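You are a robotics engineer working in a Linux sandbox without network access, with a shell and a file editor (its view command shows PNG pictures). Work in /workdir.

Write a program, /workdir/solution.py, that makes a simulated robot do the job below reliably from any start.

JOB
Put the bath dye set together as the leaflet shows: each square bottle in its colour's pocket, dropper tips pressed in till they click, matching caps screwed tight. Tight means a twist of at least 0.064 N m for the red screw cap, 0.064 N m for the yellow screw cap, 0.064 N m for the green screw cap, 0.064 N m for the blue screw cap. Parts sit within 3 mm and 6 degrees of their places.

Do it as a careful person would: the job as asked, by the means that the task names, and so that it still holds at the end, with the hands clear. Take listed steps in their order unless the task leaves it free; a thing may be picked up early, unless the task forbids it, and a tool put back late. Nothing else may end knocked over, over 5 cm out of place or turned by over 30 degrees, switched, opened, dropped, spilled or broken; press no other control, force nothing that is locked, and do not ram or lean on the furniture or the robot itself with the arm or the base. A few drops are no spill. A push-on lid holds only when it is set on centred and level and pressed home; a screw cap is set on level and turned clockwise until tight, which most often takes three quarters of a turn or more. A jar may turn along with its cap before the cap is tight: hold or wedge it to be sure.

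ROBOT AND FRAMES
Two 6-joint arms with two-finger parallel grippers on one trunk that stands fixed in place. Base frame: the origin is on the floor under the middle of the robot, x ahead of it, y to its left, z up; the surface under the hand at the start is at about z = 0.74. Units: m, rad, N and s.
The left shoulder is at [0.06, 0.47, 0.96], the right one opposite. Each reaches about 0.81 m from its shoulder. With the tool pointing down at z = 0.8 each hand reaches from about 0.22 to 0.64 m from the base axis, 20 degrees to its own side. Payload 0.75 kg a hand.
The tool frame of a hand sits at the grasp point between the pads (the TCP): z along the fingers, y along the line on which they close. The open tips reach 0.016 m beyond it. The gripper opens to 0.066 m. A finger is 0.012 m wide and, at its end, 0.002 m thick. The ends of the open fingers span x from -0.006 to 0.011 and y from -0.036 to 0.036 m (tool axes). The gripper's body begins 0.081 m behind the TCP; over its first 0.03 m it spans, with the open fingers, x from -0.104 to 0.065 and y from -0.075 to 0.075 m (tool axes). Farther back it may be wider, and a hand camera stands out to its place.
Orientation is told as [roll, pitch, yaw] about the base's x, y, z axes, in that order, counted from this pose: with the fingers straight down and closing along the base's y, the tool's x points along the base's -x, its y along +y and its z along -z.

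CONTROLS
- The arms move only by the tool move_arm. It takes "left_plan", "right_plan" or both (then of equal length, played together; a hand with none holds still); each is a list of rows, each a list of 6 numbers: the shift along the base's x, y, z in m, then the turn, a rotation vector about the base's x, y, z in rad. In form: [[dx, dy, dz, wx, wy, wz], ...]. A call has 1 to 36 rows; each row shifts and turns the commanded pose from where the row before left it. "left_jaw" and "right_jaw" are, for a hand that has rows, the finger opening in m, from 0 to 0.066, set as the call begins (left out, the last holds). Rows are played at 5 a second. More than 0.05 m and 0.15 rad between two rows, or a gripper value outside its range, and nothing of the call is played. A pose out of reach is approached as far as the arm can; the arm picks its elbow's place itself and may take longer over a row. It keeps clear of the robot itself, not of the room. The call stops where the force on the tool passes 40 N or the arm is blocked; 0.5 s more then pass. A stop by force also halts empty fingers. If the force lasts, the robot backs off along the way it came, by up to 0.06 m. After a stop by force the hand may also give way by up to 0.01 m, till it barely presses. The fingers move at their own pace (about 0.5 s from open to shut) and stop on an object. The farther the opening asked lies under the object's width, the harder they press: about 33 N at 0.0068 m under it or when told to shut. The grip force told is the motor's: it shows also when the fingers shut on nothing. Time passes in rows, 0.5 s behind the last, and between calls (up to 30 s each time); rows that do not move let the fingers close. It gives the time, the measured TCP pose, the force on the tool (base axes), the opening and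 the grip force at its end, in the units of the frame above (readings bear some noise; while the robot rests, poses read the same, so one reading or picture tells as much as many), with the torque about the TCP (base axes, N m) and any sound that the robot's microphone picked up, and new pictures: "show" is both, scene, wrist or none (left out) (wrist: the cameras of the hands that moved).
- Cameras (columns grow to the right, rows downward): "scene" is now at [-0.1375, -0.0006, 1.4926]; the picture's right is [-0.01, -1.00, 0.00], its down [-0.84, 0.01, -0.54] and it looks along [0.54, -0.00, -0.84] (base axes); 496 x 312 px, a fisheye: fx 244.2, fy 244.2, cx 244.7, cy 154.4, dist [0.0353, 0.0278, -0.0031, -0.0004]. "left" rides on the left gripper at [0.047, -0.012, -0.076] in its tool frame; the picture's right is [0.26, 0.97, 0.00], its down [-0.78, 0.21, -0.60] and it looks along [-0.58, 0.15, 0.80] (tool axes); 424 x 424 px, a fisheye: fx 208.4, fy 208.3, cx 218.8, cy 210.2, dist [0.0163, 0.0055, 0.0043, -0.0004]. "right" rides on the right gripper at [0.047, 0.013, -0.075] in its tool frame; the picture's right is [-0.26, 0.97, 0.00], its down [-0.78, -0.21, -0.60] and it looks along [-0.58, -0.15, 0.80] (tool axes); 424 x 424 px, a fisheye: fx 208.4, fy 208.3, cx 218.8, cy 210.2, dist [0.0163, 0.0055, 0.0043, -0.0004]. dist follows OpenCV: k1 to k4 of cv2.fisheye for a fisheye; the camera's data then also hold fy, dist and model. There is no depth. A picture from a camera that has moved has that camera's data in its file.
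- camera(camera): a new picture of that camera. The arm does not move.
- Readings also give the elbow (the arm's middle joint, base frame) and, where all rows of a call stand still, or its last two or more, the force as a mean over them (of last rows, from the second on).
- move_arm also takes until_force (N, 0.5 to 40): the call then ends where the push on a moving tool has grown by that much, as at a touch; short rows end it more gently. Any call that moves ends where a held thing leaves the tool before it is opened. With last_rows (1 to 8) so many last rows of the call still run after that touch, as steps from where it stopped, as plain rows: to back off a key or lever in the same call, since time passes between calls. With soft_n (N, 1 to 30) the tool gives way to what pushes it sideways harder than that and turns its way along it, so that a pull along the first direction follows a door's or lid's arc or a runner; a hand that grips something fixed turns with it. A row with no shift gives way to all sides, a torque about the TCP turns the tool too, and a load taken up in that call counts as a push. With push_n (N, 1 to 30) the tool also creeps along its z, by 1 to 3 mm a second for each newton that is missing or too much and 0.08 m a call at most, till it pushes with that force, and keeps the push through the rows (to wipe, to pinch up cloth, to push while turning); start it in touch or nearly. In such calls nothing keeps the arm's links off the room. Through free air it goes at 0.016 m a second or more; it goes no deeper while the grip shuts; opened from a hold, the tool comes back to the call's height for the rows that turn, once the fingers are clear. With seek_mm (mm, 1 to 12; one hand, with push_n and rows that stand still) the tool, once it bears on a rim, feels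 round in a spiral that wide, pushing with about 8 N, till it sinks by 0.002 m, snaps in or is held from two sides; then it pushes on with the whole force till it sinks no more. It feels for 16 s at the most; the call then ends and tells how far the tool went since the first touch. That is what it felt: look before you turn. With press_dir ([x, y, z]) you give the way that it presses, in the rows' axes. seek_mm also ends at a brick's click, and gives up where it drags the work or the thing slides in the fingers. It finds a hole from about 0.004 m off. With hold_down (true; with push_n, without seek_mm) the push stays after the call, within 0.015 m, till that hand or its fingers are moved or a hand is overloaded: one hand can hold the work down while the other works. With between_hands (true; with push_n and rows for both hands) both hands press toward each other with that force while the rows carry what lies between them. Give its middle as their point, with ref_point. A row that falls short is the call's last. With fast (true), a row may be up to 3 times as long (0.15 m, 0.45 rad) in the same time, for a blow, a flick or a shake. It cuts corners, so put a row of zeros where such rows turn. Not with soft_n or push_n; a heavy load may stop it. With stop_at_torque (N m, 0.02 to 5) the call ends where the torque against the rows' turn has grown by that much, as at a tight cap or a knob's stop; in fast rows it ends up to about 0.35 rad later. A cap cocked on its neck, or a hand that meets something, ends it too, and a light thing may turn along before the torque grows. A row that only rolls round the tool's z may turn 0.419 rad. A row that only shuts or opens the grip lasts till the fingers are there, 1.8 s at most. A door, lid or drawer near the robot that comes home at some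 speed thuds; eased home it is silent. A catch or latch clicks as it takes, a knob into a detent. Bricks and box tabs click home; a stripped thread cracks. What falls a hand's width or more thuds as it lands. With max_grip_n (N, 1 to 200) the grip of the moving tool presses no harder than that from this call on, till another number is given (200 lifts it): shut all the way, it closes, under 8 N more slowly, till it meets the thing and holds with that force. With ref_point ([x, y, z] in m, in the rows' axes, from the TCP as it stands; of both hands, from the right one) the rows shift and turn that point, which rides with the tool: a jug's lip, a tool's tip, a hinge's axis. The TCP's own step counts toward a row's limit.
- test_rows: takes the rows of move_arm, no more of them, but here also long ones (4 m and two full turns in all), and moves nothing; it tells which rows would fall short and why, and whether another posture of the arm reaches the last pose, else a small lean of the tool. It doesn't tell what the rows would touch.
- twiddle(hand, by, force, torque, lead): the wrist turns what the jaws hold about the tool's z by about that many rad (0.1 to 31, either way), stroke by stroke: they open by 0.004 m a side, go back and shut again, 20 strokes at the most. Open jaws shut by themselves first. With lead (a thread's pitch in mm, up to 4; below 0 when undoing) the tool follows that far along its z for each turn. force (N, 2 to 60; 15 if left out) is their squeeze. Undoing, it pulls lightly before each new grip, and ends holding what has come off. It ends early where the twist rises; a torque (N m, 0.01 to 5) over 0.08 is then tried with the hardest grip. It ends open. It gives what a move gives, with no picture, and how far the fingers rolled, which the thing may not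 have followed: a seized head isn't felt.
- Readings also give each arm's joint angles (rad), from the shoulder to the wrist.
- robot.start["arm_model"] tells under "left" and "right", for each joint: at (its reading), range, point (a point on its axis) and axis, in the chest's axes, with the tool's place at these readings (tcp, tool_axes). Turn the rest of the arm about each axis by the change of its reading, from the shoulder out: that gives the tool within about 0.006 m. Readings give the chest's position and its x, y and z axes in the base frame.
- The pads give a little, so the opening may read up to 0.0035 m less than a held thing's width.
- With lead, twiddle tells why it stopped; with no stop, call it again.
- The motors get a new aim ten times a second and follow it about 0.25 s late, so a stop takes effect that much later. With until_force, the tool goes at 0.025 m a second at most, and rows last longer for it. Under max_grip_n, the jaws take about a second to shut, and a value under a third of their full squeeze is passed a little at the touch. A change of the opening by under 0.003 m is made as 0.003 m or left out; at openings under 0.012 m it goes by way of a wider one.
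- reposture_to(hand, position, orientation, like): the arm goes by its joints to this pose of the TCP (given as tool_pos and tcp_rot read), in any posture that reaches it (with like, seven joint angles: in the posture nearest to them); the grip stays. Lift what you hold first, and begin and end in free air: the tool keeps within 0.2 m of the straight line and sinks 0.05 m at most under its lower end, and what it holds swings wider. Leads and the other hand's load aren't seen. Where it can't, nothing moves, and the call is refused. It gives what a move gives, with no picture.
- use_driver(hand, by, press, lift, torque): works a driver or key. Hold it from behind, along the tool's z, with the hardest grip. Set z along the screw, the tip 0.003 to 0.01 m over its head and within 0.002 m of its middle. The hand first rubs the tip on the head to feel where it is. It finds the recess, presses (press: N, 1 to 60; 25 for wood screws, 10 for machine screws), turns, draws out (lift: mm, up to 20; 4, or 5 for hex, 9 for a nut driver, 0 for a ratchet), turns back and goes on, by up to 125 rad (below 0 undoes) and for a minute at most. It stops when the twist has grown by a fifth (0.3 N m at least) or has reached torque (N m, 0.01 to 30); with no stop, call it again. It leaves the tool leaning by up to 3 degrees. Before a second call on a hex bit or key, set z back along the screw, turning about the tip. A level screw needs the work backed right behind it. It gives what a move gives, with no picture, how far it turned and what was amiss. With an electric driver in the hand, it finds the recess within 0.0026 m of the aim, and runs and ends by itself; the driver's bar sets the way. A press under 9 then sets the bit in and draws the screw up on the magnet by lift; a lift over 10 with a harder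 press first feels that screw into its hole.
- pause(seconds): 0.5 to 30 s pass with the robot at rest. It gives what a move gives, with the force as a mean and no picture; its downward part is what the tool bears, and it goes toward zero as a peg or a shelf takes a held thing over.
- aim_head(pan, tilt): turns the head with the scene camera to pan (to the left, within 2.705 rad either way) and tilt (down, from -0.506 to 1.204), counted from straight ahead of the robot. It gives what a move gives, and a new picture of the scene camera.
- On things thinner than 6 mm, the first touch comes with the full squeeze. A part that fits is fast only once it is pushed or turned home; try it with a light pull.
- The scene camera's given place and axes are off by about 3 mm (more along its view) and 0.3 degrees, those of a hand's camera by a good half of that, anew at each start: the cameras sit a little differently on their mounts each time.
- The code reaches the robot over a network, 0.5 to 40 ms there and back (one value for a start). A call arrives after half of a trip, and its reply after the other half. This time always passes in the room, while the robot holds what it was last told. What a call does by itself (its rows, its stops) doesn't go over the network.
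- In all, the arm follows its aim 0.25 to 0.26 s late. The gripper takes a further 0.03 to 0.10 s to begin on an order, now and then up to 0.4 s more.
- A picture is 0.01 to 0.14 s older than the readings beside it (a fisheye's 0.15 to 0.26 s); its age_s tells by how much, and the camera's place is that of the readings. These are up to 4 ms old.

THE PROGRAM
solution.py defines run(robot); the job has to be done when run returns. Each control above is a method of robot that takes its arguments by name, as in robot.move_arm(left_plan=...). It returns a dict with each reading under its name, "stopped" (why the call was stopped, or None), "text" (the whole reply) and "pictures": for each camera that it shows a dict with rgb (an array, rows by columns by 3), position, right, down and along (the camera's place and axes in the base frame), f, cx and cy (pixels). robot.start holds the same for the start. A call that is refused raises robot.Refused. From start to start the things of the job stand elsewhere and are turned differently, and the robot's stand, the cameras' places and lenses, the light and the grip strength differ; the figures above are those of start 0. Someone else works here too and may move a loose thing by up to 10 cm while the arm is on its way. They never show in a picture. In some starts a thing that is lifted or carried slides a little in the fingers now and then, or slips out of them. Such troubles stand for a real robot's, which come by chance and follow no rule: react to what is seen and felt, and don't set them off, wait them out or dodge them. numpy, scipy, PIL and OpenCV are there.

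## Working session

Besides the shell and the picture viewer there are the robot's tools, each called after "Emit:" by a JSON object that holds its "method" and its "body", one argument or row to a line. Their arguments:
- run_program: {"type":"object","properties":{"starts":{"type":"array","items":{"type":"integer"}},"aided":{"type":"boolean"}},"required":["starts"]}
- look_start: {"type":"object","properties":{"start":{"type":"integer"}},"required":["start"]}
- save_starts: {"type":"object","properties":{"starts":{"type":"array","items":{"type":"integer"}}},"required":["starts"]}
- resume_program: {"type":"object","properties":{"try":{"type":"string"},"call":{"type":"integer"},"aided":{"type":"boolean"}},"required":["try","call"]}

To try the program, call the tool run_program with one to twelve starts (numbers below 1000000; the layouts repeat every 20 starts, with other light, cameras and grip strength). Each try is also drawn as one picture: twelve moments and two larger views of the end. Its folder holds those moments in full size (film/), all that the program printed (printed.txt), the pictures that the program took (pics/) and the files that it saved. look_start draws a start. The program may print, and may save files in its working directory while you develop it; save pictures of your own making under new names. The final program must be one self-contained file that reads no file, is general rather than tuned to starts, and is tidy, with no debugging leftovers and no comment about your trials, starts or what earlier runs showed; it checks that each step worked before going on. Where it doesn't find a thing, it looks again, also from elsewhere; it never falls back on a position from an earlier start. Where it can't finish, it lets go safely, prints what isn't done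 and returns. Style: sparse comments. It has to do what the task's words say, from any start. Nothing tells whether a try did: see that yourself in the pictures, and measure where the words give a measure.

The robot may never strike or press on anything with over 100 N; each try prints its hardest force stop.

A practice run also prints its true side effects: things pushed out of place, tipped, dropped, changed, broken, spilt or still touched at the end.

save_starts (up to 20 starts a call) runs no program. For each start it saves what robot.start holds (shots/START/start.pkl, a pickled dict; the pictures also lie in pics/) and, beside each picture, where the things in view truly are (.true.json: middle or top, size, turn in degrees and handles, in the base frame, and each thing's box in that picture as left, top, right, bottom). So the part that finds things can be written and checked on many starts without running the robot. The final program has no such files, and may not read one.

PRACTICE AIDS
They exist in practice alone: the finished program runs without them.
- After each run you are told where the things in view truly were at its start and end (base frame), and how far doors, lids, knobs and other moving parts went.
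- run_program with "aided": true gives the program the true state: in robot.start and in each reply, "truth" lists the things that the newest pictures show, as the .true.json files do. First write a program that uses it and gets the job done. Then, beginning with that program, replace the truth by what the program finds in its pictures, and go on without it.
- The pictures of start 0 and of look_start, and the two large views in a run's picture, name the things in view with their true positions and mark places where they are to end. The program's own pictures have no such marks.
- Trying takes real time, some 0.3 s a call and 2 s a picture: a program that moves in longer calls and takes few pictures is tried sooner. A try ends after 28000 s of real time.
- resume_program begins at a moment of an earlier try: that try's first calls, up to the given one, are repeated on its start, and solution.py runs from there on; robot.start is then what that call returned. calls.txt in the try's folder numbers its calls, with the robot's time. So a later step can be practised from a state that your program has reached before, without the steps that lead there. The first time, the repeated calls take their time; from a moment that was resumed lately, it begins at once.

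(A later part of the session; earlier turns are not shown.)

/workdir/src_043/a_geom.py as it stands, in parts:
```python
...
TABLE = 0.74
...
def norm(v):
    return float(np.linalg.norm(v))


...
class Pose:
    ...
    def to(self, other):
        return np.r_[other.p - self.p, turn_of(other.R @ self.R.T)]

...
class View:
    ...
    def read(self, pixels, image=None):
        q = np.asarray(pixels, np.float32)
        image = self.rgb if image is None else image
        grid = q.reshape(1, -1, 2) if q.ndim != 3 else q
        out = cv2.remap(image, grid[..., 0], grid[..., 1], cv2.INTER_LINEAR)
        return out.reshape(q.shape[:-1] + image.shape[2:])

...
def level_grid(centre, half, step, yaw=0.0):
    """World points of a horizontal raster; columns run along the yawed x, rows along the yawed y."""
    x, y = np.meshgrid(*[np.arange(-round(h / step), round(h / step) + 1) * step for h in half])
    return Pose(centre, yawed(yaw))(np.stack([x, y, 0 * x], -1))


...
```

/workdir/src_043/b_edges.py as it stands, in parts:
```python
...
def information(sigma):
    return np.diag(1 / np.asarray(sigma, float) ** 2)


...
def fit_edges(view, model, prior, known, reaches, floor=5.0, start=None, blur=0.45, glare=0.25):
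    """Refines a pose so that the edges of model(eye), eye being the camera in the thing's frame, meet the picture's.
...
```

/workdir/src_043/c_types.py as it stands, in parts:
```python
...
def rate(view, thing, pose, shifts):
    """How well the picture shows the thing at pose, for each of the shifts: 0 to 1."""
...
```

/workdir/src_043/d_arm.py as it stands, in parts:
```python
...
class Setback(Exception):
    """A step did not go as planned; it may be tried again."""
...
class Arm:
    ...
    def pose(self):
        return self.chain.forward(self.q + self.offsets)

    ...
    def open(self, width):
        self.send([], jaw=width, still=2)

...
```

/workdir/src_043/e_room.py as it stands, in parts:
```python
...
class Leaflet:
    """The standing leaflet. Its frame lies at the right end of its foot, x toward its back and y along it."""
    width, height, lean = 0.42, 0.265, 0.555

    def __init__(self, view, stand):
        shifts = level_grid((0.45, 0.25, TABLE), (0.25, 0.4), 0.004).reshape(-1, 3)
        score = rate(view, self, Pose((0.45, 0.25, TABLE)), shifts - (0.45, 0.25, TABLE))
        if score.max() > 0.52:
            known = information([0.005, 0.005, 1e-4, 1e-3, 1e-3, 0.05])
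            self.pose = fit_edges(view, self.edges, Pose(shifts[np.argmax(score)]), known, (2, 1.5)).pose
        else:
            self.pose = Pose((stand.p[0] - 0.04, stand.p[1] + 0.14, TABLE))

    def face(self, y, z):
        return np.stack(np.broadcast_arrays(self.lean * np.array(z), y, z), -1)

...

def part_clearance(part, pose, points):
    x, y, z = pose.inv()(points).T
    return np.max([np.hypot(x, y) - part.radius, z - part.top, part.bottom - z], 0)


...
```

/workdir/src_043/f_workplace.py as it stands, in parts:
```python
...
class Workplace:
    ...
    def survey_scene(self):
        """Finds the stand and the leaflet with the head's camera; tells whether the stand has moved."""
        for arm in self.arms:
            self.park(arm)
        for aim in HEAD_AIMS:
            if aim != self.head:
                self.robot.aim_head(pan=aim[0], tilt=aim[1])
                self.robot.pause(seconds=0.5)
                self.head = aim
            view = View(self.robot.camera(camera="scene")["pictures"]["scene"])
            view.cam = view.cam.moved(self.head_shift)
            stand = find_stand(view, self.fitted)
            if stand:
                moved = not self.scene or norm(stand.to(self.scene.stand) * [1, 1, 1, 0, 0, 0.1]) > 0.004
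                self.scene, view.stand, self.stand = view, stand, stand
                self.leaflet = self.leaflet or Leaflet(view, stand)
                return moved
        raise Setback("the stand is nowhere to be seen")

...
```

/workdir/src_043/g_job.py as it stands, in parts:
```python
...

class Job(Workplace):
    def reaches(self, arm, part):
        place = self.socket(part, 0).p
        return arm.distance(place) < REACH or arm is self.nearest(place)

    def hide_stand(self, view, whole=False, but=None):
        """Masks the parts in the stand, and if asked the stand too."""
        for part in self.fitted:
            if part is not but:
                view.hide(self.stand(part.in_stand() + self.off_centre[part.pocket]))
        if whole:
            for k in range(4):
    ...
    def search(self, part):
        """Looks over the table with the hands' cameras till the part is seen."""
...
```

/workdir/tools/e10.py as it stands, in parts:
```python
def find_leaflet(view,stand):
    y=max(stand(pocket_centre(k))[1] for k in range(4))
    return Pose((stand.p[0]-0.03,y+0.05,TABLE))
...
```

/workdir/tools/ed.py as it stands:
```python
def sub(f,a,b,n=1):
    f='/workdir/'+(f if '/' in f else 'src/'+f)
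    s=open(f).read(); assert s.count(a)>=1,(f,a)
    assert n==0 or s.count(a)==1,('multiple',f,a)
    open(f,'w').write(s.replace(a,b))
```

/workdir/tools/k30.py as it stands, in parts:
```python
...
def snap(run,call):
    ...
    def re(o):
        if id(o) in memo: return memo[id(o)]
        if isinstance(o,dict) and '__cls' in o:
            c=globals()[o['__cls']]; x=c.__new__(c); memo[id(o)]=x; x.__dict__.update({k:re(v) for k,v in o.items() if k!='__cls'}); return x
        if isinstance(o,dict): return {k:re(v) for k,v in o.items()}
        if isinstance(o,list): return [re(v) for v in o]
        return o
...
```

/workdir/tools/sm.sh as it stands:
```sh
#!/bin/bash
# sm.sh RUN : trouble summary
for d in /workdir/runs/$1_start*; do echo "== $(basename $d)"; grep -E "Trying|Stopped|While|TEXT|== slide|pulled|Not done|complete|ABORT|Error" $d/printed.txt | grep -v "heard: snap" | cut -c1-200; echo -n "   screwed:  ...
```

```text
truly, at the end (base frame, m): dye stand middle [0.322, 0.069, 0.757], turned -89.0 degrees; red stock bottle middle [0.329, 0.162, 0.788], turned -92.0 degrees; yellow stock bottle middle [0.33, 0.1, 0.788], turned 179.0 degrees; green stock bottle middle [0.331, 0.038, 0.788], turned -2.0 degrees; blue stock bottle middle [0.332, -0.024, 0.788], turned 178.0 degrees; red screw cap middle [0.329, 0.162, 0.833], turned 96.0 degrees; dropper tip middle [0.332, -0.024, 0.834], turned -83.0 degrees; yellow screw cap middle [0.33, 0.1, 0.833], turned 95.0 degrees; green screw cap middle [0.331, 0.038, 0.833], turned -84.0 degrees; dropper tip middle [0.331, 0.038, 0.834], turned -82.0 degrees; blue screw cap middle [0.332, -0.024, 0.833], turned -85.0 degrees; bottle tray middle [0.222, 0.418, 0.745], turned -86.0 degrees; dye set leaflet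 middle [0.415, 0.43, 0.873], turned -90.0 degrees; cap tray middle [0.264, -0.217, 0.748], turned -84.0 degrees; drying tray middle [0.482, -0.375, 0.747], turned -90.0 degrees; bath bomb middle [0.51, -0.455, 0.768], turned -90.0 degrees
.26  0.06  0.75] F [2.1, 4.6, 4.0] Mz 0.05 gap 27.4 g 11.5 q5 0.35 lag 4.7 strain 0.053
[896 1124.7]       bear 0.0 right p [333.96 -22.81 838.62] err [-0.07  1.12  1.11] [-0.12  0.16  0.75] F [1.5, 2.4, 2.0] Mz 0.06 gap 27.4 g 12.4 q5 0.59 lag 6.9 strain 0.072
[897 1125.6]       bear 0.0 right p [333.96 -22.81 838.42] err [-0.16  1.36  1.02] [0.17 0.16 0.86] F [2.3, 6.0, 5.8] Mz 0.05 gap 27.4 g 12.7 q5 0.84 lag 10.6 strain 0.089
[898 1126.5]       bear 0.0 right p [333.46 -23.21 838.11] err [-0.68  1.2   0.84] [0.62 0.07 0.8 ] F [2.1, 5.5, 5.5] Mz 0.02 gap 27.4 g 12.1 q5 1.09 lag 11.2 strain 0.077
[899 1127.5]       bear 0.0 right p [332.96 -24.01 838.01] err [-1.15  0.65  0.85] [0.37 0.23 0.8 ] F [-0.5, 1.0, -0.7] Mz 0.11 gap 27.4 g 12.2 q5 1.34 lag 11.1 strain 0.122
[900 1128.4]       bear 0.0 right p [333.66 -24.11 838.01] err [-0.35  0.78  0.89] [0.34 0.19 0.8 ] F [1.1, 2.6, 0.8] Mz 0.08 gap 27.0 g 10.9 q5 1.59 lag 11.5 strain 0.109
[901 1129.8]       bear 0.0 right p [334.36 -25.11 838.01] err [ 0.5  -0.03  0.89] [0.34 0.13 1.15] F [-0.4, -2.0, 0.7] Mz 0.27 gap 26.6 g 12.9 q5 1.83 lag 19.1 strain 0.250
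[903 1132.1]    open right p [334.26 -24.91 838.21] F [-1.3, -3.2, 0.2] Mz 0.06 gap 39.6 g 0.1
[904 1134.5]       bear 0 right p [335.65 -23.32 841.62] err [1.54 0.82 4.49] [ 0.48  0.04 -0.34] F [-1.8, -3.3, 0.4] Mz -0.01 gap 39.6 g 0.1 q5 0.83 lag -6.3 strain -0.043
[905 1135.4]    settled right p [334.36 -24.1  836.12] err [ 0.26 -0.03 -1.01] [ 0.15  0.41 -0.19] F [-0.4, 1.2, 1.4] Mz -0.02 gap 39.6 g 0.1
[907 1139.1]    shut right p [333.76 -23.6  836.22] F [1.7, 3.4, 3.4] Mz 0.04 gap 26.6 g 11.8
[908 1140.5]       bear 0.0 right p [333.16 -23.5  836.22] err [-0.98  0.82 -0.91] [0.08 0.18 1.15] F [1.3, 1.7, -1.6] Mz 0.18 gap 27.4 g 11.5 q5 0.99 lag 16.1 strain 0.187
[910 1142.8]    open right p [332.96 -23.2  836.42] F [-0.8, -1.0, 0.2] Mz 0.01 gap 40.3 g 0.1
[910 1142.8]    screwed 13.25
[913 1145.5]    v82 fit sight_stand 298/298 at [323.34  69.1  774.45] moved [-0.93 -0.19  0.46] [-0.01 -0.07 -0.  ]
[913 1145.5]       cap rate 0.78 [ 1.2  1.2 -1. ]
[913 1145.5]    v82 fit sight_cap 106/156 at [332.23 -23.76 814.12] moved [0.1  0.79 1.51] [-0.3  -0.17  0.  ]
[913 1145.5]    cap height 1.5
[913 1145.5]    tightened blue screw cap [0.332, -0.024, 0.833] y-85 t0
[915 1148.0]    open right p [331.9  -24.23 885.78] F [-3.1, -4.1, -1.0] Mz -0.01 gap 52.2 g 0.1
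The set is complete.
[917 1152.6] max rss MB 141 cpu 76.525576145
[917 1152.6] END pictures 84

start 211: the program ran to its end; ended at 1223 s after 920 calls; force stops 0; side effects: none; picture: runs/043_start211/film.png
truly, at the start (base frame, m): dye stand middle [0.332, 0.166, 0.757], turned -89.0 degrees; red stock bottle middle [0.239, 0.483, 0.782], turned -87.0 degrees; yellow stock bottle middle [0.239, 0.615, 0.782], turned -95.0 degrees; green stock bottle middle [0.239, 0.417, 0.782], turned -86.0 degrees; blue stock bottle middle [0.239, 0.549, 0.782], turned -92.0 degrees; dropper tip middle [0.321, -0.065, 0.764], turned -86.0 degrees; red screw cap middle [0.262, -0.123, 0.764], turned -86.0 degrees; dropper tip middle [0.325, -0.121, 0.764], turned -86.0 degrees; yellow screw cap middle [0.27, -0.243, 0.764], turned -86.0 degrees; dropper tip middle [0.329, -0.177, 0.764], turned -86.0 degrees; green screw cap middle [0.258, -0.063, 0.764], turned -86.0 degrees; dropper tip middle [0.332, -0.233, 0.764], turned -86.0 degrees; blue screw cap middle [0.266, -0.183, 0.764], turned -86.0 degrees; measuring jug middle [0.465, -0.025, 0.812], turned -90.0 degrees; spare cup middle [0.48, 0.24, 0.763], turned -90.0 degrees; spare cup middle [0.465, 0.14, 0.763], turned -90.0 degrees
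truly, at the end (base frame, m): dye stand middle [0.333, 0.166, 0.757], turned -89.0 degrees; red stock bottle middle [0.339, 0.259, 0.788], turned -92.0 degrees; yellow stock bottle middle [0.34, 0.197, 0.788], turned -91.0 degrees; green stock bottle middle [0.341, 0.135, 0.788], turned -2.0 degrees; blue stock bottle middle [0.342, 0.073, 0.788], turned 178.0 degrees; red screw cap middle [0.339, 0.259, 0.833], turned 134.0 degrees; yellow screw cap middle [0.34, 0.197, 0.833], turned 95.0 degrees; green screw cap middle [0.341, 0.135, 0.833], turned -87.0 degrees; blue screw cap middle [0.342, 0.073, 0.833], turned 98.0 degrees; bottle tray middle [0.239, 0.516, 0.745], turned -90.0 degrees; dye set leaflet middle [0.415, 0.53, 0.873], turned -90.0 degrees; cap tray middle [0.292, -0.15, 0.748], turned -87.0 degrees; bath bomb middle [0.51, -0.355, 0.768], turned -90.0 degrees; spare cup middle [0.48, 0.24, 0.763], turned -90.0 degrees; drying tray middle [0.482, -0.275, 0.747], turned -90.0 degrees; bath bomb middle [0.525, -0.28, 0.768], turned -90.0 degrees
truly, parts that move: lamp head turns from 0 (shut) to 45 (open) degrees: 0.2 at the start, 0.2 to 0.2 on the way, 0.2 at the end
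err [-0.18  0.5   0.75] [-0.01  0.26 -0.01] F [0.6, -1.5, -2.9] Mz 0.02 gap 39.7 g 0.0
[899 1194.0]    shut left p [345.4   70.47 841.18] F [-0.1, 0.0, 0.1] Mz 0.02 gap 27.3 g 10.7
[900 1195.8]       bear 0.0 left p [344.98  70.17 842.17] err [-0.28  0.54  2.99] [0.01 0.06 0.3 ] F [-2.6, 5.7, 0.8] Mz 0.01 gap 27.3 g 10.8 q5 0.85 lag -6.2 strain -0.032
[901 1197.5]       bear 0.0 left p [344.99  69.67 842.37] err [0.09 0.68 3.55] [-0.11  0.04  0.62] F [-2.6, 3.3, -0.1] Mz 0.01 gap 27.3 g 11.1 q5 0.11 lag -2.2 strain -0.008
[902 1199.3]       bear 0.0 left p [345.    69.26 842.59] err [0.79 0.49 4.13] [-0.16  0.18  0.48] F [-2.4, 3.5, -0.7] Mz 0.01 gap 27.3 g 11.2 q5 -0.65 lag -7.8 strain -0.042
[903 1200.2]       bear 0.0 left p [344.69  68.97 842.58] err [0.73 0.16 4.23] [-0.11  0.08  0.48] F [-2.6, 3.3, -0.2] Mz 0.03 gap 27.3 g 11.3 q5 -0.89 lag -5.5 strain -0.018
[904 1201.2]       bear 0.0 left p [344.69  68.87 842.57] err [ 0.95 -0.05  4.35] [-0.04  0.11  0.54] F [-3.7, 3.8, 0.4] Mz 0.04 gap 27.3 g 11.6 q5 -1.14 lag -4.4 strain -0.006
[905 1202.1]       bear 0.0 left p [344.28  68.78 842.26] err [ 0.74 -0.3   4.13] [0.07 0.04 1.24] F [-1.1, 0.1, 1.2] Mz 0.17 gap 27.3 g 10.7 q5 -1.38 lag 10.3 strain 0.147
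[907 1204.3]    open left p [343.86  68.87 842.56] F [-2.6, 3.6, 0.2] Mz -0.01 gap 40.3 g 0.0
[908 1207.4]       bear 0 left p [345.1   67.51 842.86] err [ 0.29 -1.42  4.73] [-0.18 -0.21 -0.39] F [-0.9, 0.9, 0.0] Mz 0.03 gap 40.3 g 0.0 q5 -0.01 lag -15.2 strain -0.076
[911 1209.8]    settled left p [345.42  69.79 836.85] err [ 0.55  0.82 -1.28] [0.14 0.01 0.18] F [4.4, -5.5, -1.5] Mz 0.01 gap 40.3 g 0.0
[913 1213.6]    shut left p [344.93  69.86 837.98] F [-1.8, 3.5, -0.4] Mz 0.02 gap 27.0 g 12.7
[914 1214.6]       bear 0.0 left p [344.41  69.85 838.28] err [-0.24  1.    0.15] [0.1  0.32 0.79] F [0.0, -0.4, -0.7] Mz 0.18 gap 26.7 g 11.7 q5 -0.18 lag 3.3 strain 0.110
[916 1216.9]    open left p [344.07  70.33 839.08] F [-0.7, 2.4, -1.6] Mz 0.01 gap 39.7 g 0.1
[916 1216.9]    screwed 12.875
[919 1219.6]    v85 fit sight_stand 249/250 at [334.45 163.07 774.48] moved [0.58 0.11 0.06] [-0.    0.05 -0.03]
[919 1219.6]       cap rate 0.71 [-1.2 -0.4 -1. ]
[919 1219.6]    v85 fit sight_cap 98/155 at [344.26  69.9  812.74] moved [-0.59  0.03 -0.44] [-0.03 -0.12  0.  ]
[919 1219.6]    cap height -0.4
[919 1219.6]    tightened blue screw cap [0.342, 0.073, 0.833] y98 t0
The set is complete.
[920 1223.2] max rss MB 136 cpu 78.16285103
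[920 1223.2] END pictures 87

start 213: the program ran to its end; ended at 1281 s after 918 calls; force stops 0; side effects: none; picture: runs/043_start213/film.png
truly, at the start (base frame, m): dye stand middle [0.512, 0.023, 0.757], turned -90.0 degrees; red stock bottle middle [0.445, 0.326, 0.782], turned -83.0 degrees; yellow stock bottle middle [0.436, 0.458, 0.782], turned -91.0 degrees; green stock bottle middle [0.45, 0.26, 0.782], turned -82.0 degrees; blue stock bottle middle [0.441, 0.392, 0.782], turned -88.0 degrees; dropper tip middle [0.518, -0.191, 0.764], turned -93.0 degrees; red screw cap middle [0.453, -0.242, 0.764], turned -93.0 degrees; dropper tip middle [0.516, -0.247, 0.764], turned -93.0 degrees; yellow screw cap middle [0.447, -0.362, 0.764], turned -93.0 degrees; dropper tip middle [0.513, -0.303, 0.764], turned -93.0 degrees; green screw cap middle [0.456, -0.182, 0.764], turned -93.0 degrees; dropper tip middle [0.51, -0.359, 0.764], turned -93.0 degrees; blue screw cap middle [0.45, -0.302, 0.764], turned -93.0 degrees; cap tray middle [0.479, -0.273, 0.748], turned -93.0 degrees; measuring jug middle [0.665, -0.175, 0.812], turned -90.0 degrees; bath bomb middle [0.72, -0.35, 0.768], turned -90.0 degrees
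truly, at the end (base frame, m): dye stand middle [0.505, 0.024, 0.757], turned -94.0 degrees; red stock bottle middle [0.518, 0.115, 0.788], turned -4.0 degrees; yellow stock bottle middle [0.515, 0.054, 0.788], turned -94.0 degrees; green stock bottle middle [0.511, -0.007, 0.788], turned 176.0 degrees; blue stock bottle middle [0.507, -0.069, 0.788], turned 176.0 degrees; red screw cap middle [0.518, 0.115, 0.833], turned 129.0 degrees; yellow screw cap middle [0.515, 0.054, 0.833], turned 70.0 degrees; green screw cap middle [0.511, -0.007, 0.833], turned -75.0 degrees; blue screw cap middle [0.507, -0.069, 0.833], turned -95.0 degrees; bottle tray middle [0.443, 0.359, 0.745], turned -86.0 degrees; cap tray middle [0.48, -0.273, 0.748], turned -92.0 degrees; dye set leaflet middle [0.615, 0.38, 0.873], turned -90.0 degrees
88.61 836.88] F [-1.8, -2.0, 0.4] Mz -0.01 gap 26.9 g 12.4
[883 1221.8]       bear 0.0 right p [435.79 -88.21 836.98] err [0.44 1.06 0.43] [ 0.09 -0.03  0.74] F [-2.1, -2.2, -0.1] Mz 0.11 gap 26.7 g 11.3 q5 -0.06 lag 15.2 strain 0.146
[884 1222.7]       bear 0.0 right p [436.6  -88.24 836.8 ] err [1.08 1.22 0.24] [ 0.21 -0.31  1.46] F [4.3, 3.1, 0.1] Mz 0.19 gap 27.0 g 12.3 q5 0.17 lag 26.9 strain 0.256
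[886 1225.0]    open right p [436.84 -87.65 836.55] F [3.1, 2.2, -0.6] Mz -0.03 gap 40.0 g 0.1
[886 1225.0]    screwed 13.0
[889 1227.8]    v88 fit sight_stand 298/302 at [423.33   1.97 773.84] moved [-0.88 -0.04  0.35] [-0.05 -0.02  0.01]
[889 1227.8]       cap rate 0.81 [ 0.4 -0.4  0.8]
[889 1227.8]    v88 fit sight_cap 112/155 at [433.73 -90.7  813.38] moved [-0.04 -0.7   1.39] [ 0.06 -0.23 -0.  ]
[889 1227.8]    cap height 1.4
[889 1227.8]    tightened blue screw cap [0.429, -0.094, 0.833] y-93 t0
[891 1231.5]    match 0.86 [422.   2. 774.] yaw -90.0
[891 1231.5]    v89 fit find_stand 259/295 at [423.69   3.18 774.18] moved [1.69 1.18 0.18] [0.06 0.01 1.46]
[891 1231.5] SNAP return
[891 1231.5] == slide [423.69   3.18 774.  ] yaw -88.5 [[423.69  31.17 774.  ]
 [513.28  31.17 774.  ]]
[895 1241.3]    v90 fit sight_stand 240/242 at [425.76   2.44 773.72] moved [ 2.07 -0.74 -0.28] [-0.01  0.03  0.41]
[898 1244.8]    v91 fit sight_stand 150/153 at [425.32   2.44 773.61] moved [-0.44 -0.   -0.11] [-0.07 -0.01 -0.1 ]
[899 1245.7]    settled left p [432.2   34.27 825.18] err [ 0.38 -0.89 -0.68] [-0.12 -0.01  0.02] F [2.2, -1.0, 1.1] Mz -0.07 gap 46.7 g 0.0
[901 1248.6]    shut left p [431.98  34.04 805.57] F [1.1, -0.3, 6.0] Mz -0.05 gap 33.4 g 32.3
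[907 1258.5]    dragged left p [431.9   63.94 811.52] err [1.45 1.16 4.65] [-1.2   0.93 -1.22] F [-0.6, -13.2, -1.1] Mz 0.0 gap 33.1 g 33.0
[913 1272.4]    dragged left p [521.7   62.37 809.76] err [ 1.66 -0.4   2.89] [-1.13  0.43 -2.2 ] F [-1.5, -11.5, -1.8] Mz -0.14 gap 33.1 g 32.8
[915 1274.7]    open left p [521.5   62.47 809.66] F [2.8, -3.3, -1.6] Mz -0.02 gap 45.1 g 0.1
[918 1281.4]    match 0.85 [510.34  27.25 774.  ] yaw -96.0
[918 1281.4]    v92 fit find_stand 261/298 at [511.11  29.12 774.18] moved [0.78 1.86 0.18] [-0.04  0.03  2.39]
[918 1281.4]    pulled [511.11  29.12 774.  ] yaw -93.6 dye stand [0.505, 0.024, 0.757] y-94 t0; bottle tray [0.443, 0.359, 0.745] y-86 t0; cap tray [0.48, -0.273, 0.748] y-92 t0
The set is complete.
[918 1281.4] max rss MB 142 cpu 94.137685141
[918 1281.4] END pictures 94

start 215: the program ran to its end; ended at 1250 s after 905 calls; force stops 0; side effects: none; picture: runs/043_start215/film.png
truly, at the start (base frame, m): dye stand middle [0.435, 0.03, 0.757], turned -90.0 degrees; red stock bottle middle [0.311, 0.321, 0.782], turned -95.0 degrees; yellow stock bottle middle [0.33, 0.452, 0.782], turned -103.0 degrees; green stock bottle middle [0.301, 0.256, 0.782], turned -94.0 degrees; blue stock bottle middle [0.32, 0.386, 0.782], turned -100.0 degrees; dropper tip middle [0.419, -0.187, 0.764], turned -86.0 degrees; red screw cap middle [0.36, -0.246, 0.764], turned -86.0 degrees; dropper tip middle [0.423, -0.243, 0.764], turned -86.0 degrees; yellow screw cap middle [0.369, -0.365, 0.764], turned -86.0 degrees; dropper tip middle [0.427, -0.299, 0.764], turned -86.0 degrees; green screw cap middle [0.355, -0.186, 0.764], turned -86.0 degrees; dropper tip middle [0.431, -0.355, 0.764], turned -86.0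 degrees; blue screw cap middle [0.364, -0.305, 0.764], turned -86.0 degrees; spare cup middle [0.565, -0.01, 0.763], turned -90.0 degrees; spare cup middle [0.58, 0.09, 0.763], turned -90.0 degrees; cap tray middle [0.39, -0.273, 0.748], turned -86.0 degrees
truly, at the end (base frame, m): dye stand middle [0.433, 0.027, 0.757], turned -94.0 degrees; red stock bottle middle [0.446, 0.119, 0.788], turned 176.0 degrees; yellow stock bottle middle [0.443, 0.058, 0.788], turned -94.0 degrees; green stock bottle middle [0.439, -0.003, 0.788], turned 176.0 degrees; blue stock bottle middle [0.435, -0.065, 0.788], turned -4.0 degrees; red screw cap middle [0.446, 0.119, 0.833], turned 132.0 degrees; yellow screw cap middle [0.443, 0.058, 0.833], turned 104.0 degrees; green screw cap middle [0.439, -0.003, 0.833], turned -110.0 degrees; blue screw cap middle [0.435, -0.065, 0.833], turned -90.0 degrees; bottle tray middle [0.316, 0.354, 0.745], turned -98.0 degrees; cap tray middle [0.393, -0.272, 0.748], turned -85.0 degrees; dye set leaflet middle [0.515, 0.38, 0.873], turned -90.0 degrees; drying tray middle [0.582, -0.425, 0.747], turned -90.0 degrees
 1.17 -0.1   0.44] [ 0.14 -0.02  0.16] F [5.8, 6.1, -2.4] Mz -0.01 gap 39.6 g 0.2
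[871 1192.8]    shut right p [ 376.49 -100.4   836.09] F [0.8, 1.8, -0.8] Mz 0.02 gap 26.6 g 12.1
[872 1193.8]       bear 0.0 right p [376.4  -99.89 836.1 ] err [-1.14 -1.   -0.76] [-0.23  0.27  1.2 ] F [0.6, 0.9, 0.1] Mz 0.26 gap 27.0 g 13.5 q5 0.16 lag 15.7 strain 0.224
[874 1196.2]    open right p [376.09 -99.98 836.21] F [0.0, 0.2, -1.3] Mz 0.03 gap 40.0 g 0.1
[874 1196.2]    screwed 12.875
[877 1199.0]    v85 fit sight_stand 229/233 at [369.38  -7.47 773.74] moved [-0.78 -0.72 -0.25] [-0.13 -0.09 -0.01]
[877 1199.0]       cap rate 0.69 [-1.2 -0.4  3.5]
[877 1199.0]    v85 fit sight_cap 108/155 at [ 375.61 -100.13  812.48] moved [-0.29 -0.01  0.64] [-0.07 -0.06 -0.  ]
[877 1199.0]    cap height 0.6
[877 1199.0]    tightened blue screw cap [0.374, -0.102, 0.833] y-89 t0
[879 1202.4]    match 0.87 [368. -10. 774.] yaw -90.0
[879 1202.4]    v86 fit find_stand 259/306 at [369.35  -7.49 774.16] moved [1.35 2.51 0.16] [-0.02  0.04  0.12]
[879 1202.4] SNAP return
[879 1202.4] == slide [369.35  -7.49 774.  ] yaw -89.9 [[369.35  29.92 774.  ]
 [441.36  29.92 774.  ]]
[883 1212.3]    v87 fit sight_stand 278/286 at [373.7   -6.87 774.51] moved [4.34 0.62 0.51] [-0.03 -0.1  -0.79]
[886 1215.9]    v88 fit sight_stand 183/189 at [373.22  -7.02 774.5 ] moved [-0.48 -0.15 -0.01] [-0.07  0.02 -0.02]
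[888 1217.5]    settled left p [381.25  20.25 827.41] err [ 0.22 -0.27  0.95] [-0.05 -0.01  0.07] F [3.2, -4.3, -1.0] Mz -0.04 gap 47.0 g 0.0
[890 1220.7]    shut left p [380.97  21.07 802.12] F [1.3, -3.8, 9.5] Mz -0.04 gap 33.3 g 32.8
[894 1227.7]    dragged left p [375.82  59.06 809.43] err [-1.3   1.06  5.8 ] [-1.93  0.26 -0.23] F [1.4, -15.2, 1.6] Mz 0.07 gap 32.9 g 32.2
[900 1241.5]    dragged left p [450.62  58.84 805.58] err [1.5  0.83 1.96] [-1.62  0.75 -1.58] F [-3.3, -10.0, -1.9] Mz -0.17 gap 32.9 g 32.3
[902 1243.8]    open left p [450.63  59.34 805.88] F [0.3, -0.3, -1.1] Mz -0.02 gap 45.1 g 0.1
[905 1249.9]    match 0.85 [435.12  29.12 774.  ] yaw -96.0
[905 1249.9]    v89 fit find_stand 245/284 at [437.11  28.72 774.14] moved [ 1.99 -0.4   0.14] [ 0.02 -0.04  2.76]
[905 1249.9]    pulled [437.11  28.72 774.  ] yaw -93.2 dye stand [0.433, 0.027, 0.757] y-94 t0; bottle tray [0.316, 0.354, 0.745] y-98 t0; cap tray [0.393, -0.272, 0.748] y-85 t0; drying tray [0.582, -0.425, 0.747] y-90 t0
The set is complete.
[905 1249.9] max rss MB 140 cpu 86.680771198
[905 1249.9] END pictures 91

start 219: the program ran to its end; ended at 1279 s after 932 calls; force stops 0; side effects: none; picture: runs/043_start219/film.png
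truly, at the start (base frame, m): dye stand middle [0.477, 0.078, 0.757], turned -92.0 degrees; red stock bottle middle [0.375, 0.339, 0.782], turned -95.0 degrees; yellow stock bottle middle [0.394, 0.47, 0.782], turned -103.0 degrees; green stock bottle middle [0.365, 0.274, 0.782], turned -94.0 degrees; blue stock bottle middle [0.384, 0.405, 0.782], turned -100.0 degrees; dropper tip middle [0.48, -0.174, 0.764], turned -105.0 degrees; red screw cap middle [0.404, -0.21, 0.764], turned -105.0 degrees; dropper tip middle [0.465, -0.228, 0.764], turned -105.0 degrees; yellow screw cap middle [0.372, -0.325, 0.764], turned -105.0 degrees; dropper tip middle [0.45, -0.282, 0.764], turned -105.0 degrees; green screw cap middle [0.42, -0.152, 0.764], turned -105.0 degrees; dropper tip middle [0.435, -0.336, 0.764], turned -105.0 degrees; blue screw cap middle [0.388, -0.267, 0.764], turned -105.0 degrees; cap tray middle [0.423, -0.246, 0.748], turned -105.0 degrees; measuring jug middle [0.615, -0.125, 0.812], turned -90.0 degrees; spare cup middle [0.615, 0.04, 0.763], turned -90.0 degrees
truly, at the end (base frame, m): dye stand middle [0.477, 0.075, 0.757], turned -96.0 degrees; red stock bottle middle [0.493, 0.166, 0.788], turned 174.0 degrees; yellow stock bottle middle [0.488, 0.105, 0.788], turned -96.0 degrees; green stock bottle middle [0.481, 0.044, 0.788], turned 174.0 degrees; blue stock bottle middle [0.475, -0.018, 0.788], turned -6.0 degrees; red screw cap middle [0.493, 0.166, 0.833], turned 159.0 degrees; yellow screw cap middle [0.488, 0.105, 0.833], turned 76.0 degrees; green screw cap middle [0.482, 0.044, 0.833], turned 69.0 degrees; blue screw cap middle [0.475, -0.018, 0.833], turned -110.0 degrees; bottle tray middle [0.379, 0.372, 0.745],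 turned -98.0 degrees; cap tray middle [0.424, -0.246, 0.748], turned -105.0 degrees; dye set leaflet middle [0.565, 0.43, 0.873], turned -90.0 degrees
] F [-1.1, -0.9, -0.2] Mz 0.02 gap 27.3 g 12.2
[896 1222.2]       bear 0.0 right p [393.93 -30.39 835.  ] err [-1.6  -0.78 -2.3 ] [-0.1   0.27  0.75] F [-2.8, -3.5, -2.3] Mz 0.07 gap 27.3 g 11.8 q5 0.93 lag 12.9 strain 0.113
[897 1223.1]       bear 0.0 right p [394.34 -29.99 835.3 ] err [-1.17 -0.14 -2.01] [-0.11  0.22  1.15] F [-1.9, -3.8, -2.1] Mz 0.22 gap 27.3 g 11.4 q5 1.17 lag 19.4 strain 0.226
[899 1225.4]    open right p [394.54 -29.79 835.7 ] F [-0.6, -1.3, -0.4] Mz 0.0 gap 40.0 g 0.0
[899 1225.4]    screwed 13.5
[902 1228.1]    v88 fit sight_stand 261/262 at [388.1   62.57 774.6 ] moved [-0.64 -0.22  0.58] [ 0.09  0.08 -0.17]
[902 1228.1]       cap rate 0.82 [ 1.2 -0.4 -0.1]
[902 1228.1]    v88 fit sight_cap 103/155 at [393.59 -30.25 814.58] moved [-0.05 -0.32  1.84] [-0.09 -0.19 -0.  ]
[902 1228.1]    cap height 1.8
[902 1228.1]    tightened blue screw cap [0.396, -0.03, 0.833] y-108 t0
[904 1232.0]    match 0.86 [389.  62. 774.] yaw -90.0
[904 1232.0]    v89 fit find_stand 256/311 at [389.47  62.6  773.92] moved [ 0.47  0.6  -0.08] [-0.03 -0.02 -0.36]
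[904 1232.0] SNAP return
[904 1232.0] == slide [389.47  62.6  774.  ] yaw -90.4 [[389.47  74.7  774.  ]
 [480.89  74.7  774.  ]]
[908 1241.7]    v90 fit sight_stand 311/316 at [393.28  62.69 774.49] moved [3.81 0.09 0.49] [-0.07 -0.12 -0.46]
[911 1244.9]    v91 fit sight_stand 203/208 at [392.95  62.25 774.64] moved [-0.33 -0.44  0.15] [-0.08  0.03 -0.09]
[914 1247.4]    settled left p [400.54  90.32 826.9 ] err [-0.33  0.55  0.33] [0.14 0.13 0.17] F [-0.3, 1.0, -3.1] Mz -0.01 gap 47.3 g 0.0
[916 1250.7]    shut left p [401.9   88.67 807.15] F [0.4, -3.3, 12.3] Mz 0.06 gap 33.2 g 25.3
[921 1256.7]    dragged left p [398.02 101.23 811.9 ] err [-1.32 -0.47  3.53] [-1.06  0.19 -0.14] F [-1.7, -8.5, 2.5] Mz 0.16 gap 33.2 g 24.5
[927 1270.3]    dragged left p [492.61 102.22 809.48] err [1.86 0.52 1.11] [-1.44  0.58 -1.92] F [-0.6, -13.4, -1.1] Mz -0.11 gap 33.2 g 25.1
[929 1272.4]    open left p [492.2  102.01 808.39] F [-0.8, 0.7, -0.9] Mz 0.02 gap 45.3 g 0.1
[932 1278.5]    match 0.85 [476.25  76.08 774.  ] yaw -96.0
[932 1278.5]    v92 fit find_stand 243/286 at [477.3   74.46 773.88] moved [ 1.05 -1.62 -0.12] [-0.   -0.07  0.95]
[932 1278.5]    pulled [477.3   74.46 774.  ] yaw -95.1 dye stand [0.477, 0.075, 0.757] y-96 t0; bottle tray [0.379, 0.372, 0.745] y-98 t0; cap tray [0.424, -0.246, 0.748] y-105 t0
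The set is complete.
[932 1278.5] max rss MB 142 cpu 90.652307845
[932 1278.5] END pictures 94
```

```bash
cd /workdir; tools/sm.sh 043
```

```text
== 043_start200
Trying again: the dropper tip of the yellow bottle is not as it was.
The set is complete.
   screwed: 13.25 1.0 13.25 0.2 13.625 0.0 14.5 1.8 
== 043_start201
[38 61.1] == slide [435.88 128.24 774.  ] yaw -90.1 [[435.88 138.04 774.  ]
[60 97.0]    pulled [429.54 139.92 774.  ] yaw -89.4 dye stand [0.429, 0.141, 0.757] y-89 t0; bottle tray [0.327, 0.386, 0.745] y-92 t0; cap tray [0.378, -0.18, 0.748] y-80 t0; drying tray [0.582, -0.
Trying again: the blue cap is not as it was.
The set is complete.
   screwed: 12.875 1.3 13.25 -0.5 13.125 0.3 13.0 0.5 
== 043_start202
The set is complete.
   screwed: 13.125 1.2 13.25 -0.3 13.25 1.1 13.25 1.3 
== 043_start205
[38 61.8] == slide [467.57  24.13 774.  ] yaw -92.9 [[467.57   2.56 774.  ]
[67 105.6]    pulled [387.45   1.34 774.  ] yaw -93.0 dye stand [0.387, -0.003, 0.757] y-93 t0; bottle tray [0.382, 0.333, 0.745] y-90 t0; cap tray [0.385, -0.277, 0.748] y-90 t0
[925 1248.5] == slide [387.42   1.19 774.  ] yaw -93.0 [[387.42  22.71 774.  ]
[954 1298.0]    pulled [458.95  22.45 774.  ] yaw -97.8 dye stand [0.459, 0.018, 0.757] y-98 t0; bottle tray [0.383, 0.333, 0.745] y-90 t0; cap tray [0.389, -0.275, 0.748] y-89 t0
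The set is complete.
   screwed: 13.125 -0.8 13.25 0.4 13.75 1.6 13.125 -1.0 
== 043_start207
Trying again: the yellow bottle has slid in the fingers.
The set is complete.
   screwed: 12.875 -0.3 13.125 0.7 13.0 1.4 13.125 0.6 
== 043_start208
The set is complete.
   screwed: 12.875 0.4 13.25 1.2 13.375 0.5 13.0 1.8 
== 043_start209
The set is complete.
   screwed: 12.875 1.9 13.0 2.4 13.25 3.7 13.0 0.8 
== 043_start210
The set is complete.
   screwed: 13.25 0.1 13.375 0.8 13.625 0.8 13.25 1.5 
== 043_start211
The set is complete.
   screwed: 13.375 -0.5 13.0 0.9 13.125 -0.3 12.875 -0.4 
== 043_start213
[39 65.4] == slide [517.97  27.49 774.  ] yaw -90.1 [[422.88  27.49 774.  ]
[63 107.2]    pulled [423.76   3.29 774.  ] yaw -88.8 dye stand [0.419, -0.001, 0.757] y-89 t0; bottle tray [0.443, 0.359, 0.745] y-86 t0; cap tray [0.479, -0.273, 0.748] y-93 t0
[891 1231.5] == slide [423.69   3.18 774.  ] yaw -88.5 [[423.69  31.17 774.  ]
[918 1281.4]    pulled [511.11  29.12 774.  ] yaw -93.6 dye stand [0.505, 0.024, 0.757] y-94 t0; bottle tray [0.443, 0.359, 0.745] y-86 t0; cap tray [0.48, -0.273, 0.748] y-92 t0
The set is complete.
   screwed: 13.0 -1.7 12.875 0.2 13.125 0.9 13.0 1.4 
== 043_start215
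[38 62.2] == slide [438.85  30.86 774.  ] yaw -90.0 [[387.34  30.86 774.  ]
[68 107.5]    pulled [369.54  -7.66 774.  ] yaw -90.0 dye stand [0.366, -0.009, 0.757] y-90 t0; bottle tray [0.315, 0.354, 0.745] y-98 t0; cap tray [0.39, -0.273, 0.748] y-86 t0; drying tray [0.582, -
[879 1202.4] == slide [369.35  -7.49 774.  ] yaw -89.9 [[369.35  29.92 774.  ]
[905 1249.9]    pulled [437.11  28.72 774.  ] yaw -93.2 dye stand [0.433, 0.027, 0.757] y-94 t0; bottle tray [0.316, 0.354, 0.745] y-98 t0; cap tray [0.393, -0.272, 0.748] y-85 t0; drying tray [0.582,
The set is complete.
   screwed: 12.875 -0.9 13.5 0.9 12.875 1.8 12.875 0.6 
== 043_start219
[39 65.7] == slide [477.9   76.91 774.  ] yaw -91.3 [[477.9   63.19 774.  ]
[63 105.7]    pulled [389.77  62.7  774.  ] yaw -90.5 dye stand [0.389, 0.063, 0.757] y-91 t0; bottle tray [0.379, 0.372, 0.745] y-98 t0; cap tray [0.423, -0.246, 0.748] y-105 t0
[904 1232.0] == slide [389.47  62.6  774.  ] yaw -90.4 [[389.47  74.7  774.  ]
[932 1278.5]    pulled [477.3   74.46 774.  ] yaw -95.1 dye stand [0.477, 0.075, 0.757] y-96 t0; bottle tray [0.379, 0.372, 0.745] y-98 t0; cap tray [0.424, -0.246, 0.748] y-105 t0
The set is complete.
   screwed: 13.125 -1.2 13.0 -1.1 13.0 0.5 13.5 1.8 
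```

```bash
cd /workdir; for d in runs/043_start*; do echo -n "$(grep -c 'heard: snap' $d/printed.txt) "; done; echo; cat > tools/k79.py <<'E'
exec(open('/workdir/tools/k30.py').read())
import glob,re
for d in sorted(glob.glob('/workdir/runs/03[0-3]_start*')+glob.glob('/workdir/runs/043_start*')):
    run=d.split('/')[-1]
    c=sorted(int(re.search(r'snap_(\d+)',f).group(1)) for f in glob.glob(d+'/snap_*.pkl'))
    if not c: continue
    try:
        j=snap(run,c[0]); v=j.scene
        shifts = level_grid((0.45, 0.25, TABLE), (0.25, 0.4), 0.004).reshape(-1, 3)
        sc = rate(v, j.leaflet, Pose((0.45, 0.25, TABLE)), shifts - (0.45, 0.25, TABLE))
        far=np.linalg.norm(shifts-j.leaflet.pose.p,axis=1)>0.05
        print(run,j.leaflet.pose.p*1e3,'FALLBACK' if np.allclose(j.leaflet.pose.R,np.eye(3),atol=1e-12) else '','%.2f %.2f'%(sc.max(),sc[far].max()),j.head)
    except Exception as e: print(run,'err',e)
E
python3 tools/k79.py
```

```text
4 4 4 4 4 4 4 4 4 4 4 4 
030_start11 [319.93 327.38 740.  ]  0.83 0.43 (0.15, 0.95)
030_start13 [527.19 176.03 740.  ]  0.79 0.40 (0.15, 0.95)
030_start14 [422.07 273.77 740.  ]  0.75 0.39 (0.15, 0.95)
030_start15 [422.27 172.41 740.  ]  0.72 0.45 (0.15, 0.95)
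030_start17 [479.06 179.15 740.  ]  0.81 0.40 (0.15, 0.95)
030_start18 [373.76 281.06 740.  ]  0.73 0.48 (0.15, 0.95)
030_start25 [468.78 170.3  740.  ]  0.73 0.42 (0.15, 0.95)
030_start4 [373.87 279.12 740.  ]  0.84 0.50 (0.15, 0.95)
030_start6 [475.63 223.04 740.  ]  0.76 0.48 (0.15, 0.95)
030_start8 [317.64 278.02 740.  ]  0.79 0.47 (0.15, 0.95)
032_start0 [369.02 274.16 740.  ]  0.76 0.52 (0.15, 0.95)
032_start10 [319.96 216.12 740.  ]  0.75 0.44 (0.15, 0.95)
032_start13 [527.19 175.92 740.  ]  0.79 0.38 (0.15, 0.95)
032_start14 [422.32 273.47 740.  ]  0.76 0.39 (0.15, 0.95)
032_start17 [478.71 178.43 740.  ]  0.81 0.42 (0.15, 0.95)
032_start19 [462.36 221.1  740.  ]  0.69 0.40 (0.15, 0.95)
032_start22 [373.71 121.71 740.  ]  0.76 0.45 (0.15, 0.95)
032_start26 [464.03 222.8  740.  ]  0.77 0.46 (0.15, 0.95)
032_start38 [374.9  273.73 740.  ]  0.77 0.45 (0.15, 0.95)
032_start8 [317.7  278.01 740.  ]  0.79 0.46 (0.15, 0.95)
033_start101 [422.37 274.46 740.  ]  0.75 0.43 (0.15, 0.95)
033_start103 [421.61 174.23 740.  ]  0.75 0.43 (0.15, 0.95)
033_start105 [473.74 163.96 740.  ]  0.77 0.42 (0.15, 0.95)
033_start107 [307.07 121.05 740.  ]  0.74 0.42 (0.15, 0.95)
033_start109 [374.91 322.77 740.  ]  0.73 0.47 (0.15, 0.95)
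033_start110 [318.02 217.95 740.  ]  0.82 0.43 (0.15, 0.95)
033_start111 [322.98 318.54 740.  ]  0.84 0.50 (0.15, 0.95)
033_start112 [471.09 227.74 740.  ]  0.73 0.39 (0.15, 0.95)
033_start115 [424.38 167.63 740.  ]  0.75 0.41 (0.15, 0.95)
033_start116 [470.84 174.87 740.  ]  0.82 0.43 (0.15, 0.95)
033_start117 [475.01 165.07 740.  ]  0.81 0.43 (0.15, 0.95)
033_start119 [479.04 221.05 740.  ]  0.82 0.42 (0.15, 0.95)
043_start200 [374.94 272.1  740.  ]  0.80 0.46 (0.15, 0.95)
043_start201 [421.99 265.96 740.  ]  0.74 0.42 (0.15, 0.95)
043_start202 [379.64 120.27 740.  ]  0.82 0.46 (0.15, 0.95)
043_start205 [472.96 179.09 740.  ]  0.72 0.42 (0.15, 0.95)
043_start207 [304.07 114.33 740.  ]  0.76 0.42 (0.15, 0.95)
043_start208 [316.79 274.05 740.  ]  0.78 0.40 (0.15, 0.95)
043_start209 [373.63 325.43 740.  ]  0.79 0.48 (0.15, 0.95)
043_start210 [322.14 221.44 740.  ]  0.77 0.44 (0.15, 0.95)
043_start211 [323.14 320.37 740.  ]  0.85 0.42 (0.15, 0.95)
043_start213 [535.96 179.42 740.  ]  0.75 0.39 (0.15, 0.95)
043_start215 [426.97 173.44 740.  ]  0.77 0.41 (0.15, 0.95)
043_start219 [468.25 220.16 740.  ]  0.74 0.42 (0.15, 0.95)
```

```bash
cd /workdir; python3 - <<'E'
exec(open('tools/ed.py').read())
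s=open('src/e_room.py').read()
a=s.index('    def __init__(self, view, stand):'); b=s.index('    def face(')
s=s[:a]+s[b:]
s=s.replace('''    width, height, lean = 0.42, 0.265, 0.555
''','''    width, height, lean, pose = 0.42, 0.265, 0.555, None
''')
s=s.replace('''def part_clearance(''','''def find_leaflet(view):
    """The leaflet in a picture of the whole table; None where it isn't seen."""
    leaflet, middle = Leaflet(), Pose((0.45, 0.25, TABLE))
    shifts = level_grid((0, 0, 0), (0.25, 0.4), 0.004).reshape(-1, 3)
    score = rate(view, leaflet, middle, shifts)
    if score.max() < 0.55:
        return None
    known = information([0.005, 0.005, 1e-4, 1e-3, 1e-3, 0.05])
    leaflet.pose = fit_edges(view, leaflet.edges, middle.moved(shifts[np.argmax(score)]), known, (2, 1.5)).pose
    return leaflet


def part_clearance(''')
open('src/e_room.py','w').write(s)
sub('f_workplace.py','''            if stand:
                moved =''','''            self.leaflet = self.leaflet or find_leaflet(view)
            if stand and self.leaflet:
                moved =''')
sub('f_workplace.py','''                self.leaflet = self.leaflet or Leaflet(view, stand)
''','')
sub('f_workplace.py','''raise Setback("the stand is nowhere to be seen")''','''raise Setback(f"the {'stand' if self.leaflet else 'leaflet'} is nowhere to be seen")''')
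E
cat > tools/k80.py <<'E'
exec(open('/workdir/tools/k30.py').read())
import glob,re
for d in sorted(glob.glob('/workdir/runs/043_start*')):
    run=d.split('/')[-1]
    c=sorted(int(re.search(r'snap_(\d+)',f).group(1)) for f in glob.glob(d+'/snap_*.pkl'))
    j=snap(run,c[0]); l=find_leaflet(j.scene); print(run,l.pose.to(j.leaflet.pose)*1e3)
E
python3 tools/k80.py; sed -n 1,62p src/e_room.py; grep -n "#" src/*.py
```

```text
043_start200 [ 0.9  -2.02  0.    0.01 -0.    1.63]
043_start201 [ 1.16 -2.13 -0.   -0.04 -0.    0.28]
043_start202 [-4.22  1.47  0.    0.02  0.02  2.28]
043_start205 [ 1.25  3.19 -0.   -0.01 -0.    0.8 ]
043_start207 [-2.46 -1.24 -0.   -0.02 -0.    0.64]
043_start208 [-1.73  5.67 -0.   -0.01  0.01 -4.23]
043_start209 [ 0.26 -1.04 -0.    0.02  0.01 -4.98]
043_start210 [-3.18 -1.07 -0.   -0.02 -0.01  0.3 ]
043_start211 [ 1.85 -0.77  0.    0.01  0.   -1.53]
043_start213 [4.54 2.45 0.   0.   0.   1.86]
043_start215 [ 2.24 -4.24  0.   -0.   -0.    1.11]
043_start219 [-0.78  2.14  0.    0.01 -0.    0.17]


GRIPPER_BODY = np.vstack([box((-0.025, 0.03), (-0.075, 0.075), (-0.1, -0.076)), box((-0.118, -0.04), (-0.025, 0.025), (-0.137, -0.095)),
                          box((0.03, 0.066), (-0.025, 0.025), (-0.092, -0.072)), box((-0.04, 0.04), (-0.04, 0.04), (-0.215, -0.1), 0.03)])


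def gripper_points(gap):
    return np.vstack([GRIPPER_BODY, finger_sections(gap, 1).reshape(-1, 3), finger_sections(gap, -1).reshape(-1, 3)])


class Leaflet:
    """The standing leaflet. Its frame lies at the right end of its foot, x toward its back and y along it."""
    width, height, lean, pose = 0.42, 0.265, 0.555, None

    def face(self, y, z):
        return np.stack(np.broadcast_arrays(self.lean * np.array(z), y, z), -1)

    def edges(self, _):
        foot, ridge = self.face((0, 0.2), 0), self.face((0, 0.2), self.height)
        return joined([line(*foot, (-1, 0, 0), 0, spacing=0.008), line(*ridge, UP, 0, spacing=0.008),
                       line(foot[0], ridge[0], (0, -1, 0), 0, spacing=0.008), line(foot[0], (0.19, 0, 0), (0, -1, 0), 0, spacing=0.006)])

    def patches(self, _):
        return {"white": self.face(0.008, np.linspace(0.01, 0.25, 7)), "dim": self.face(np.linspace(0.03, 0.12, 7), 0.06),
                "red": np.array([(-0.012, y, 0) for y in (-0.01, 0.01, 0.03, 0.05)])}

    def looks(self, _):
        return self.patches, self.edges

    def screens(self, point):
        """Whether a hand would have to pass over it to get to the point."""
        x, y, _ = self.pose.inv()(point)
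        return x > 0.04 and y > -0.05

    def clearance(self, points):
        x, y, z = self.pose.inv()(points).T
        face = (self.lean * z - x) / np.hypot(1, self.lean)
        return np.max([face, x - 0.2, -y, y - self.width, z - self.height], 0).min()


def find_leaflet(view):
    """The leaflet in a picture of the whole table; None where it isn't seen."""
    leaflet, middle = Leaflet(), Pose((0.45, 0.25, TABLE))
    shifts = level_grid((0, 0, 0), (0.25, 0.4), 0.004).reshape(-1, 3)
    score = rate(view, leaflet, middle, shifts)
    if score.max() < 0.55:
        return None
    known = information([0.005, 0.005, 1e-4, 1e-3, 1e-3, 0.05])
    leaflet.pose = fit_edges(view, leaflet.edges, middle.moved(shifts[np.argmax(score)]), known, (2, 1.5)).pose
    return leaflet


def part_clearance(part, pose, points):
    x, y, z = pose.inv()(points).T
    return np.max([np.hypot(x, y) - part.radius, z - part.top, part.bottom - z], 0)


def stand_clearance(stand, points):
    x, y, z = stand.inv()(points).T
    return np.max([np.abs(x) - 0.13, np.abs(y) - 0.042, z], 0)


src/a_geom.py:12:HUES = {"red": (355, 24, 0.33), "yellow": (45, 22, 0.3), "green": (135, 45, 0.2), "blue": (228, 38, 0.17)}  # hue, width, saturation
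src/c_fingers.py:4:FINGER_SECTIONS = np.array([  # z, x from, x to, y from, y to, in mm from the middle of the pad's plane
src/g_job.py:5:TIGHT = 0.11  # N m at the wrist: the 0.064 asked for, the joint's friction and a margin
```

```bash
cd /workdir; python3 - <<'E'
exec(open('tools/ed.py').read())
sub('g_job.py','''class Job(Workplace):
''','''class Job(Workplace):
    """The steps of the assembly. Each checks its outcome and raises Setback where that is amiss."""

''')
E
cat src/[a-y]_*.py > solution.py; python3 -m py_compile solution.py; rm -rf src_044; cp -r src src_044; cp solution.py /workdir/final_044.py; grep -n "open(\|pickle\|truth\|SPY" solution.py | grep -v "arm.open\|def open" ; wc solution.py
```

```text
 1786 10451 86904 solution.py
```

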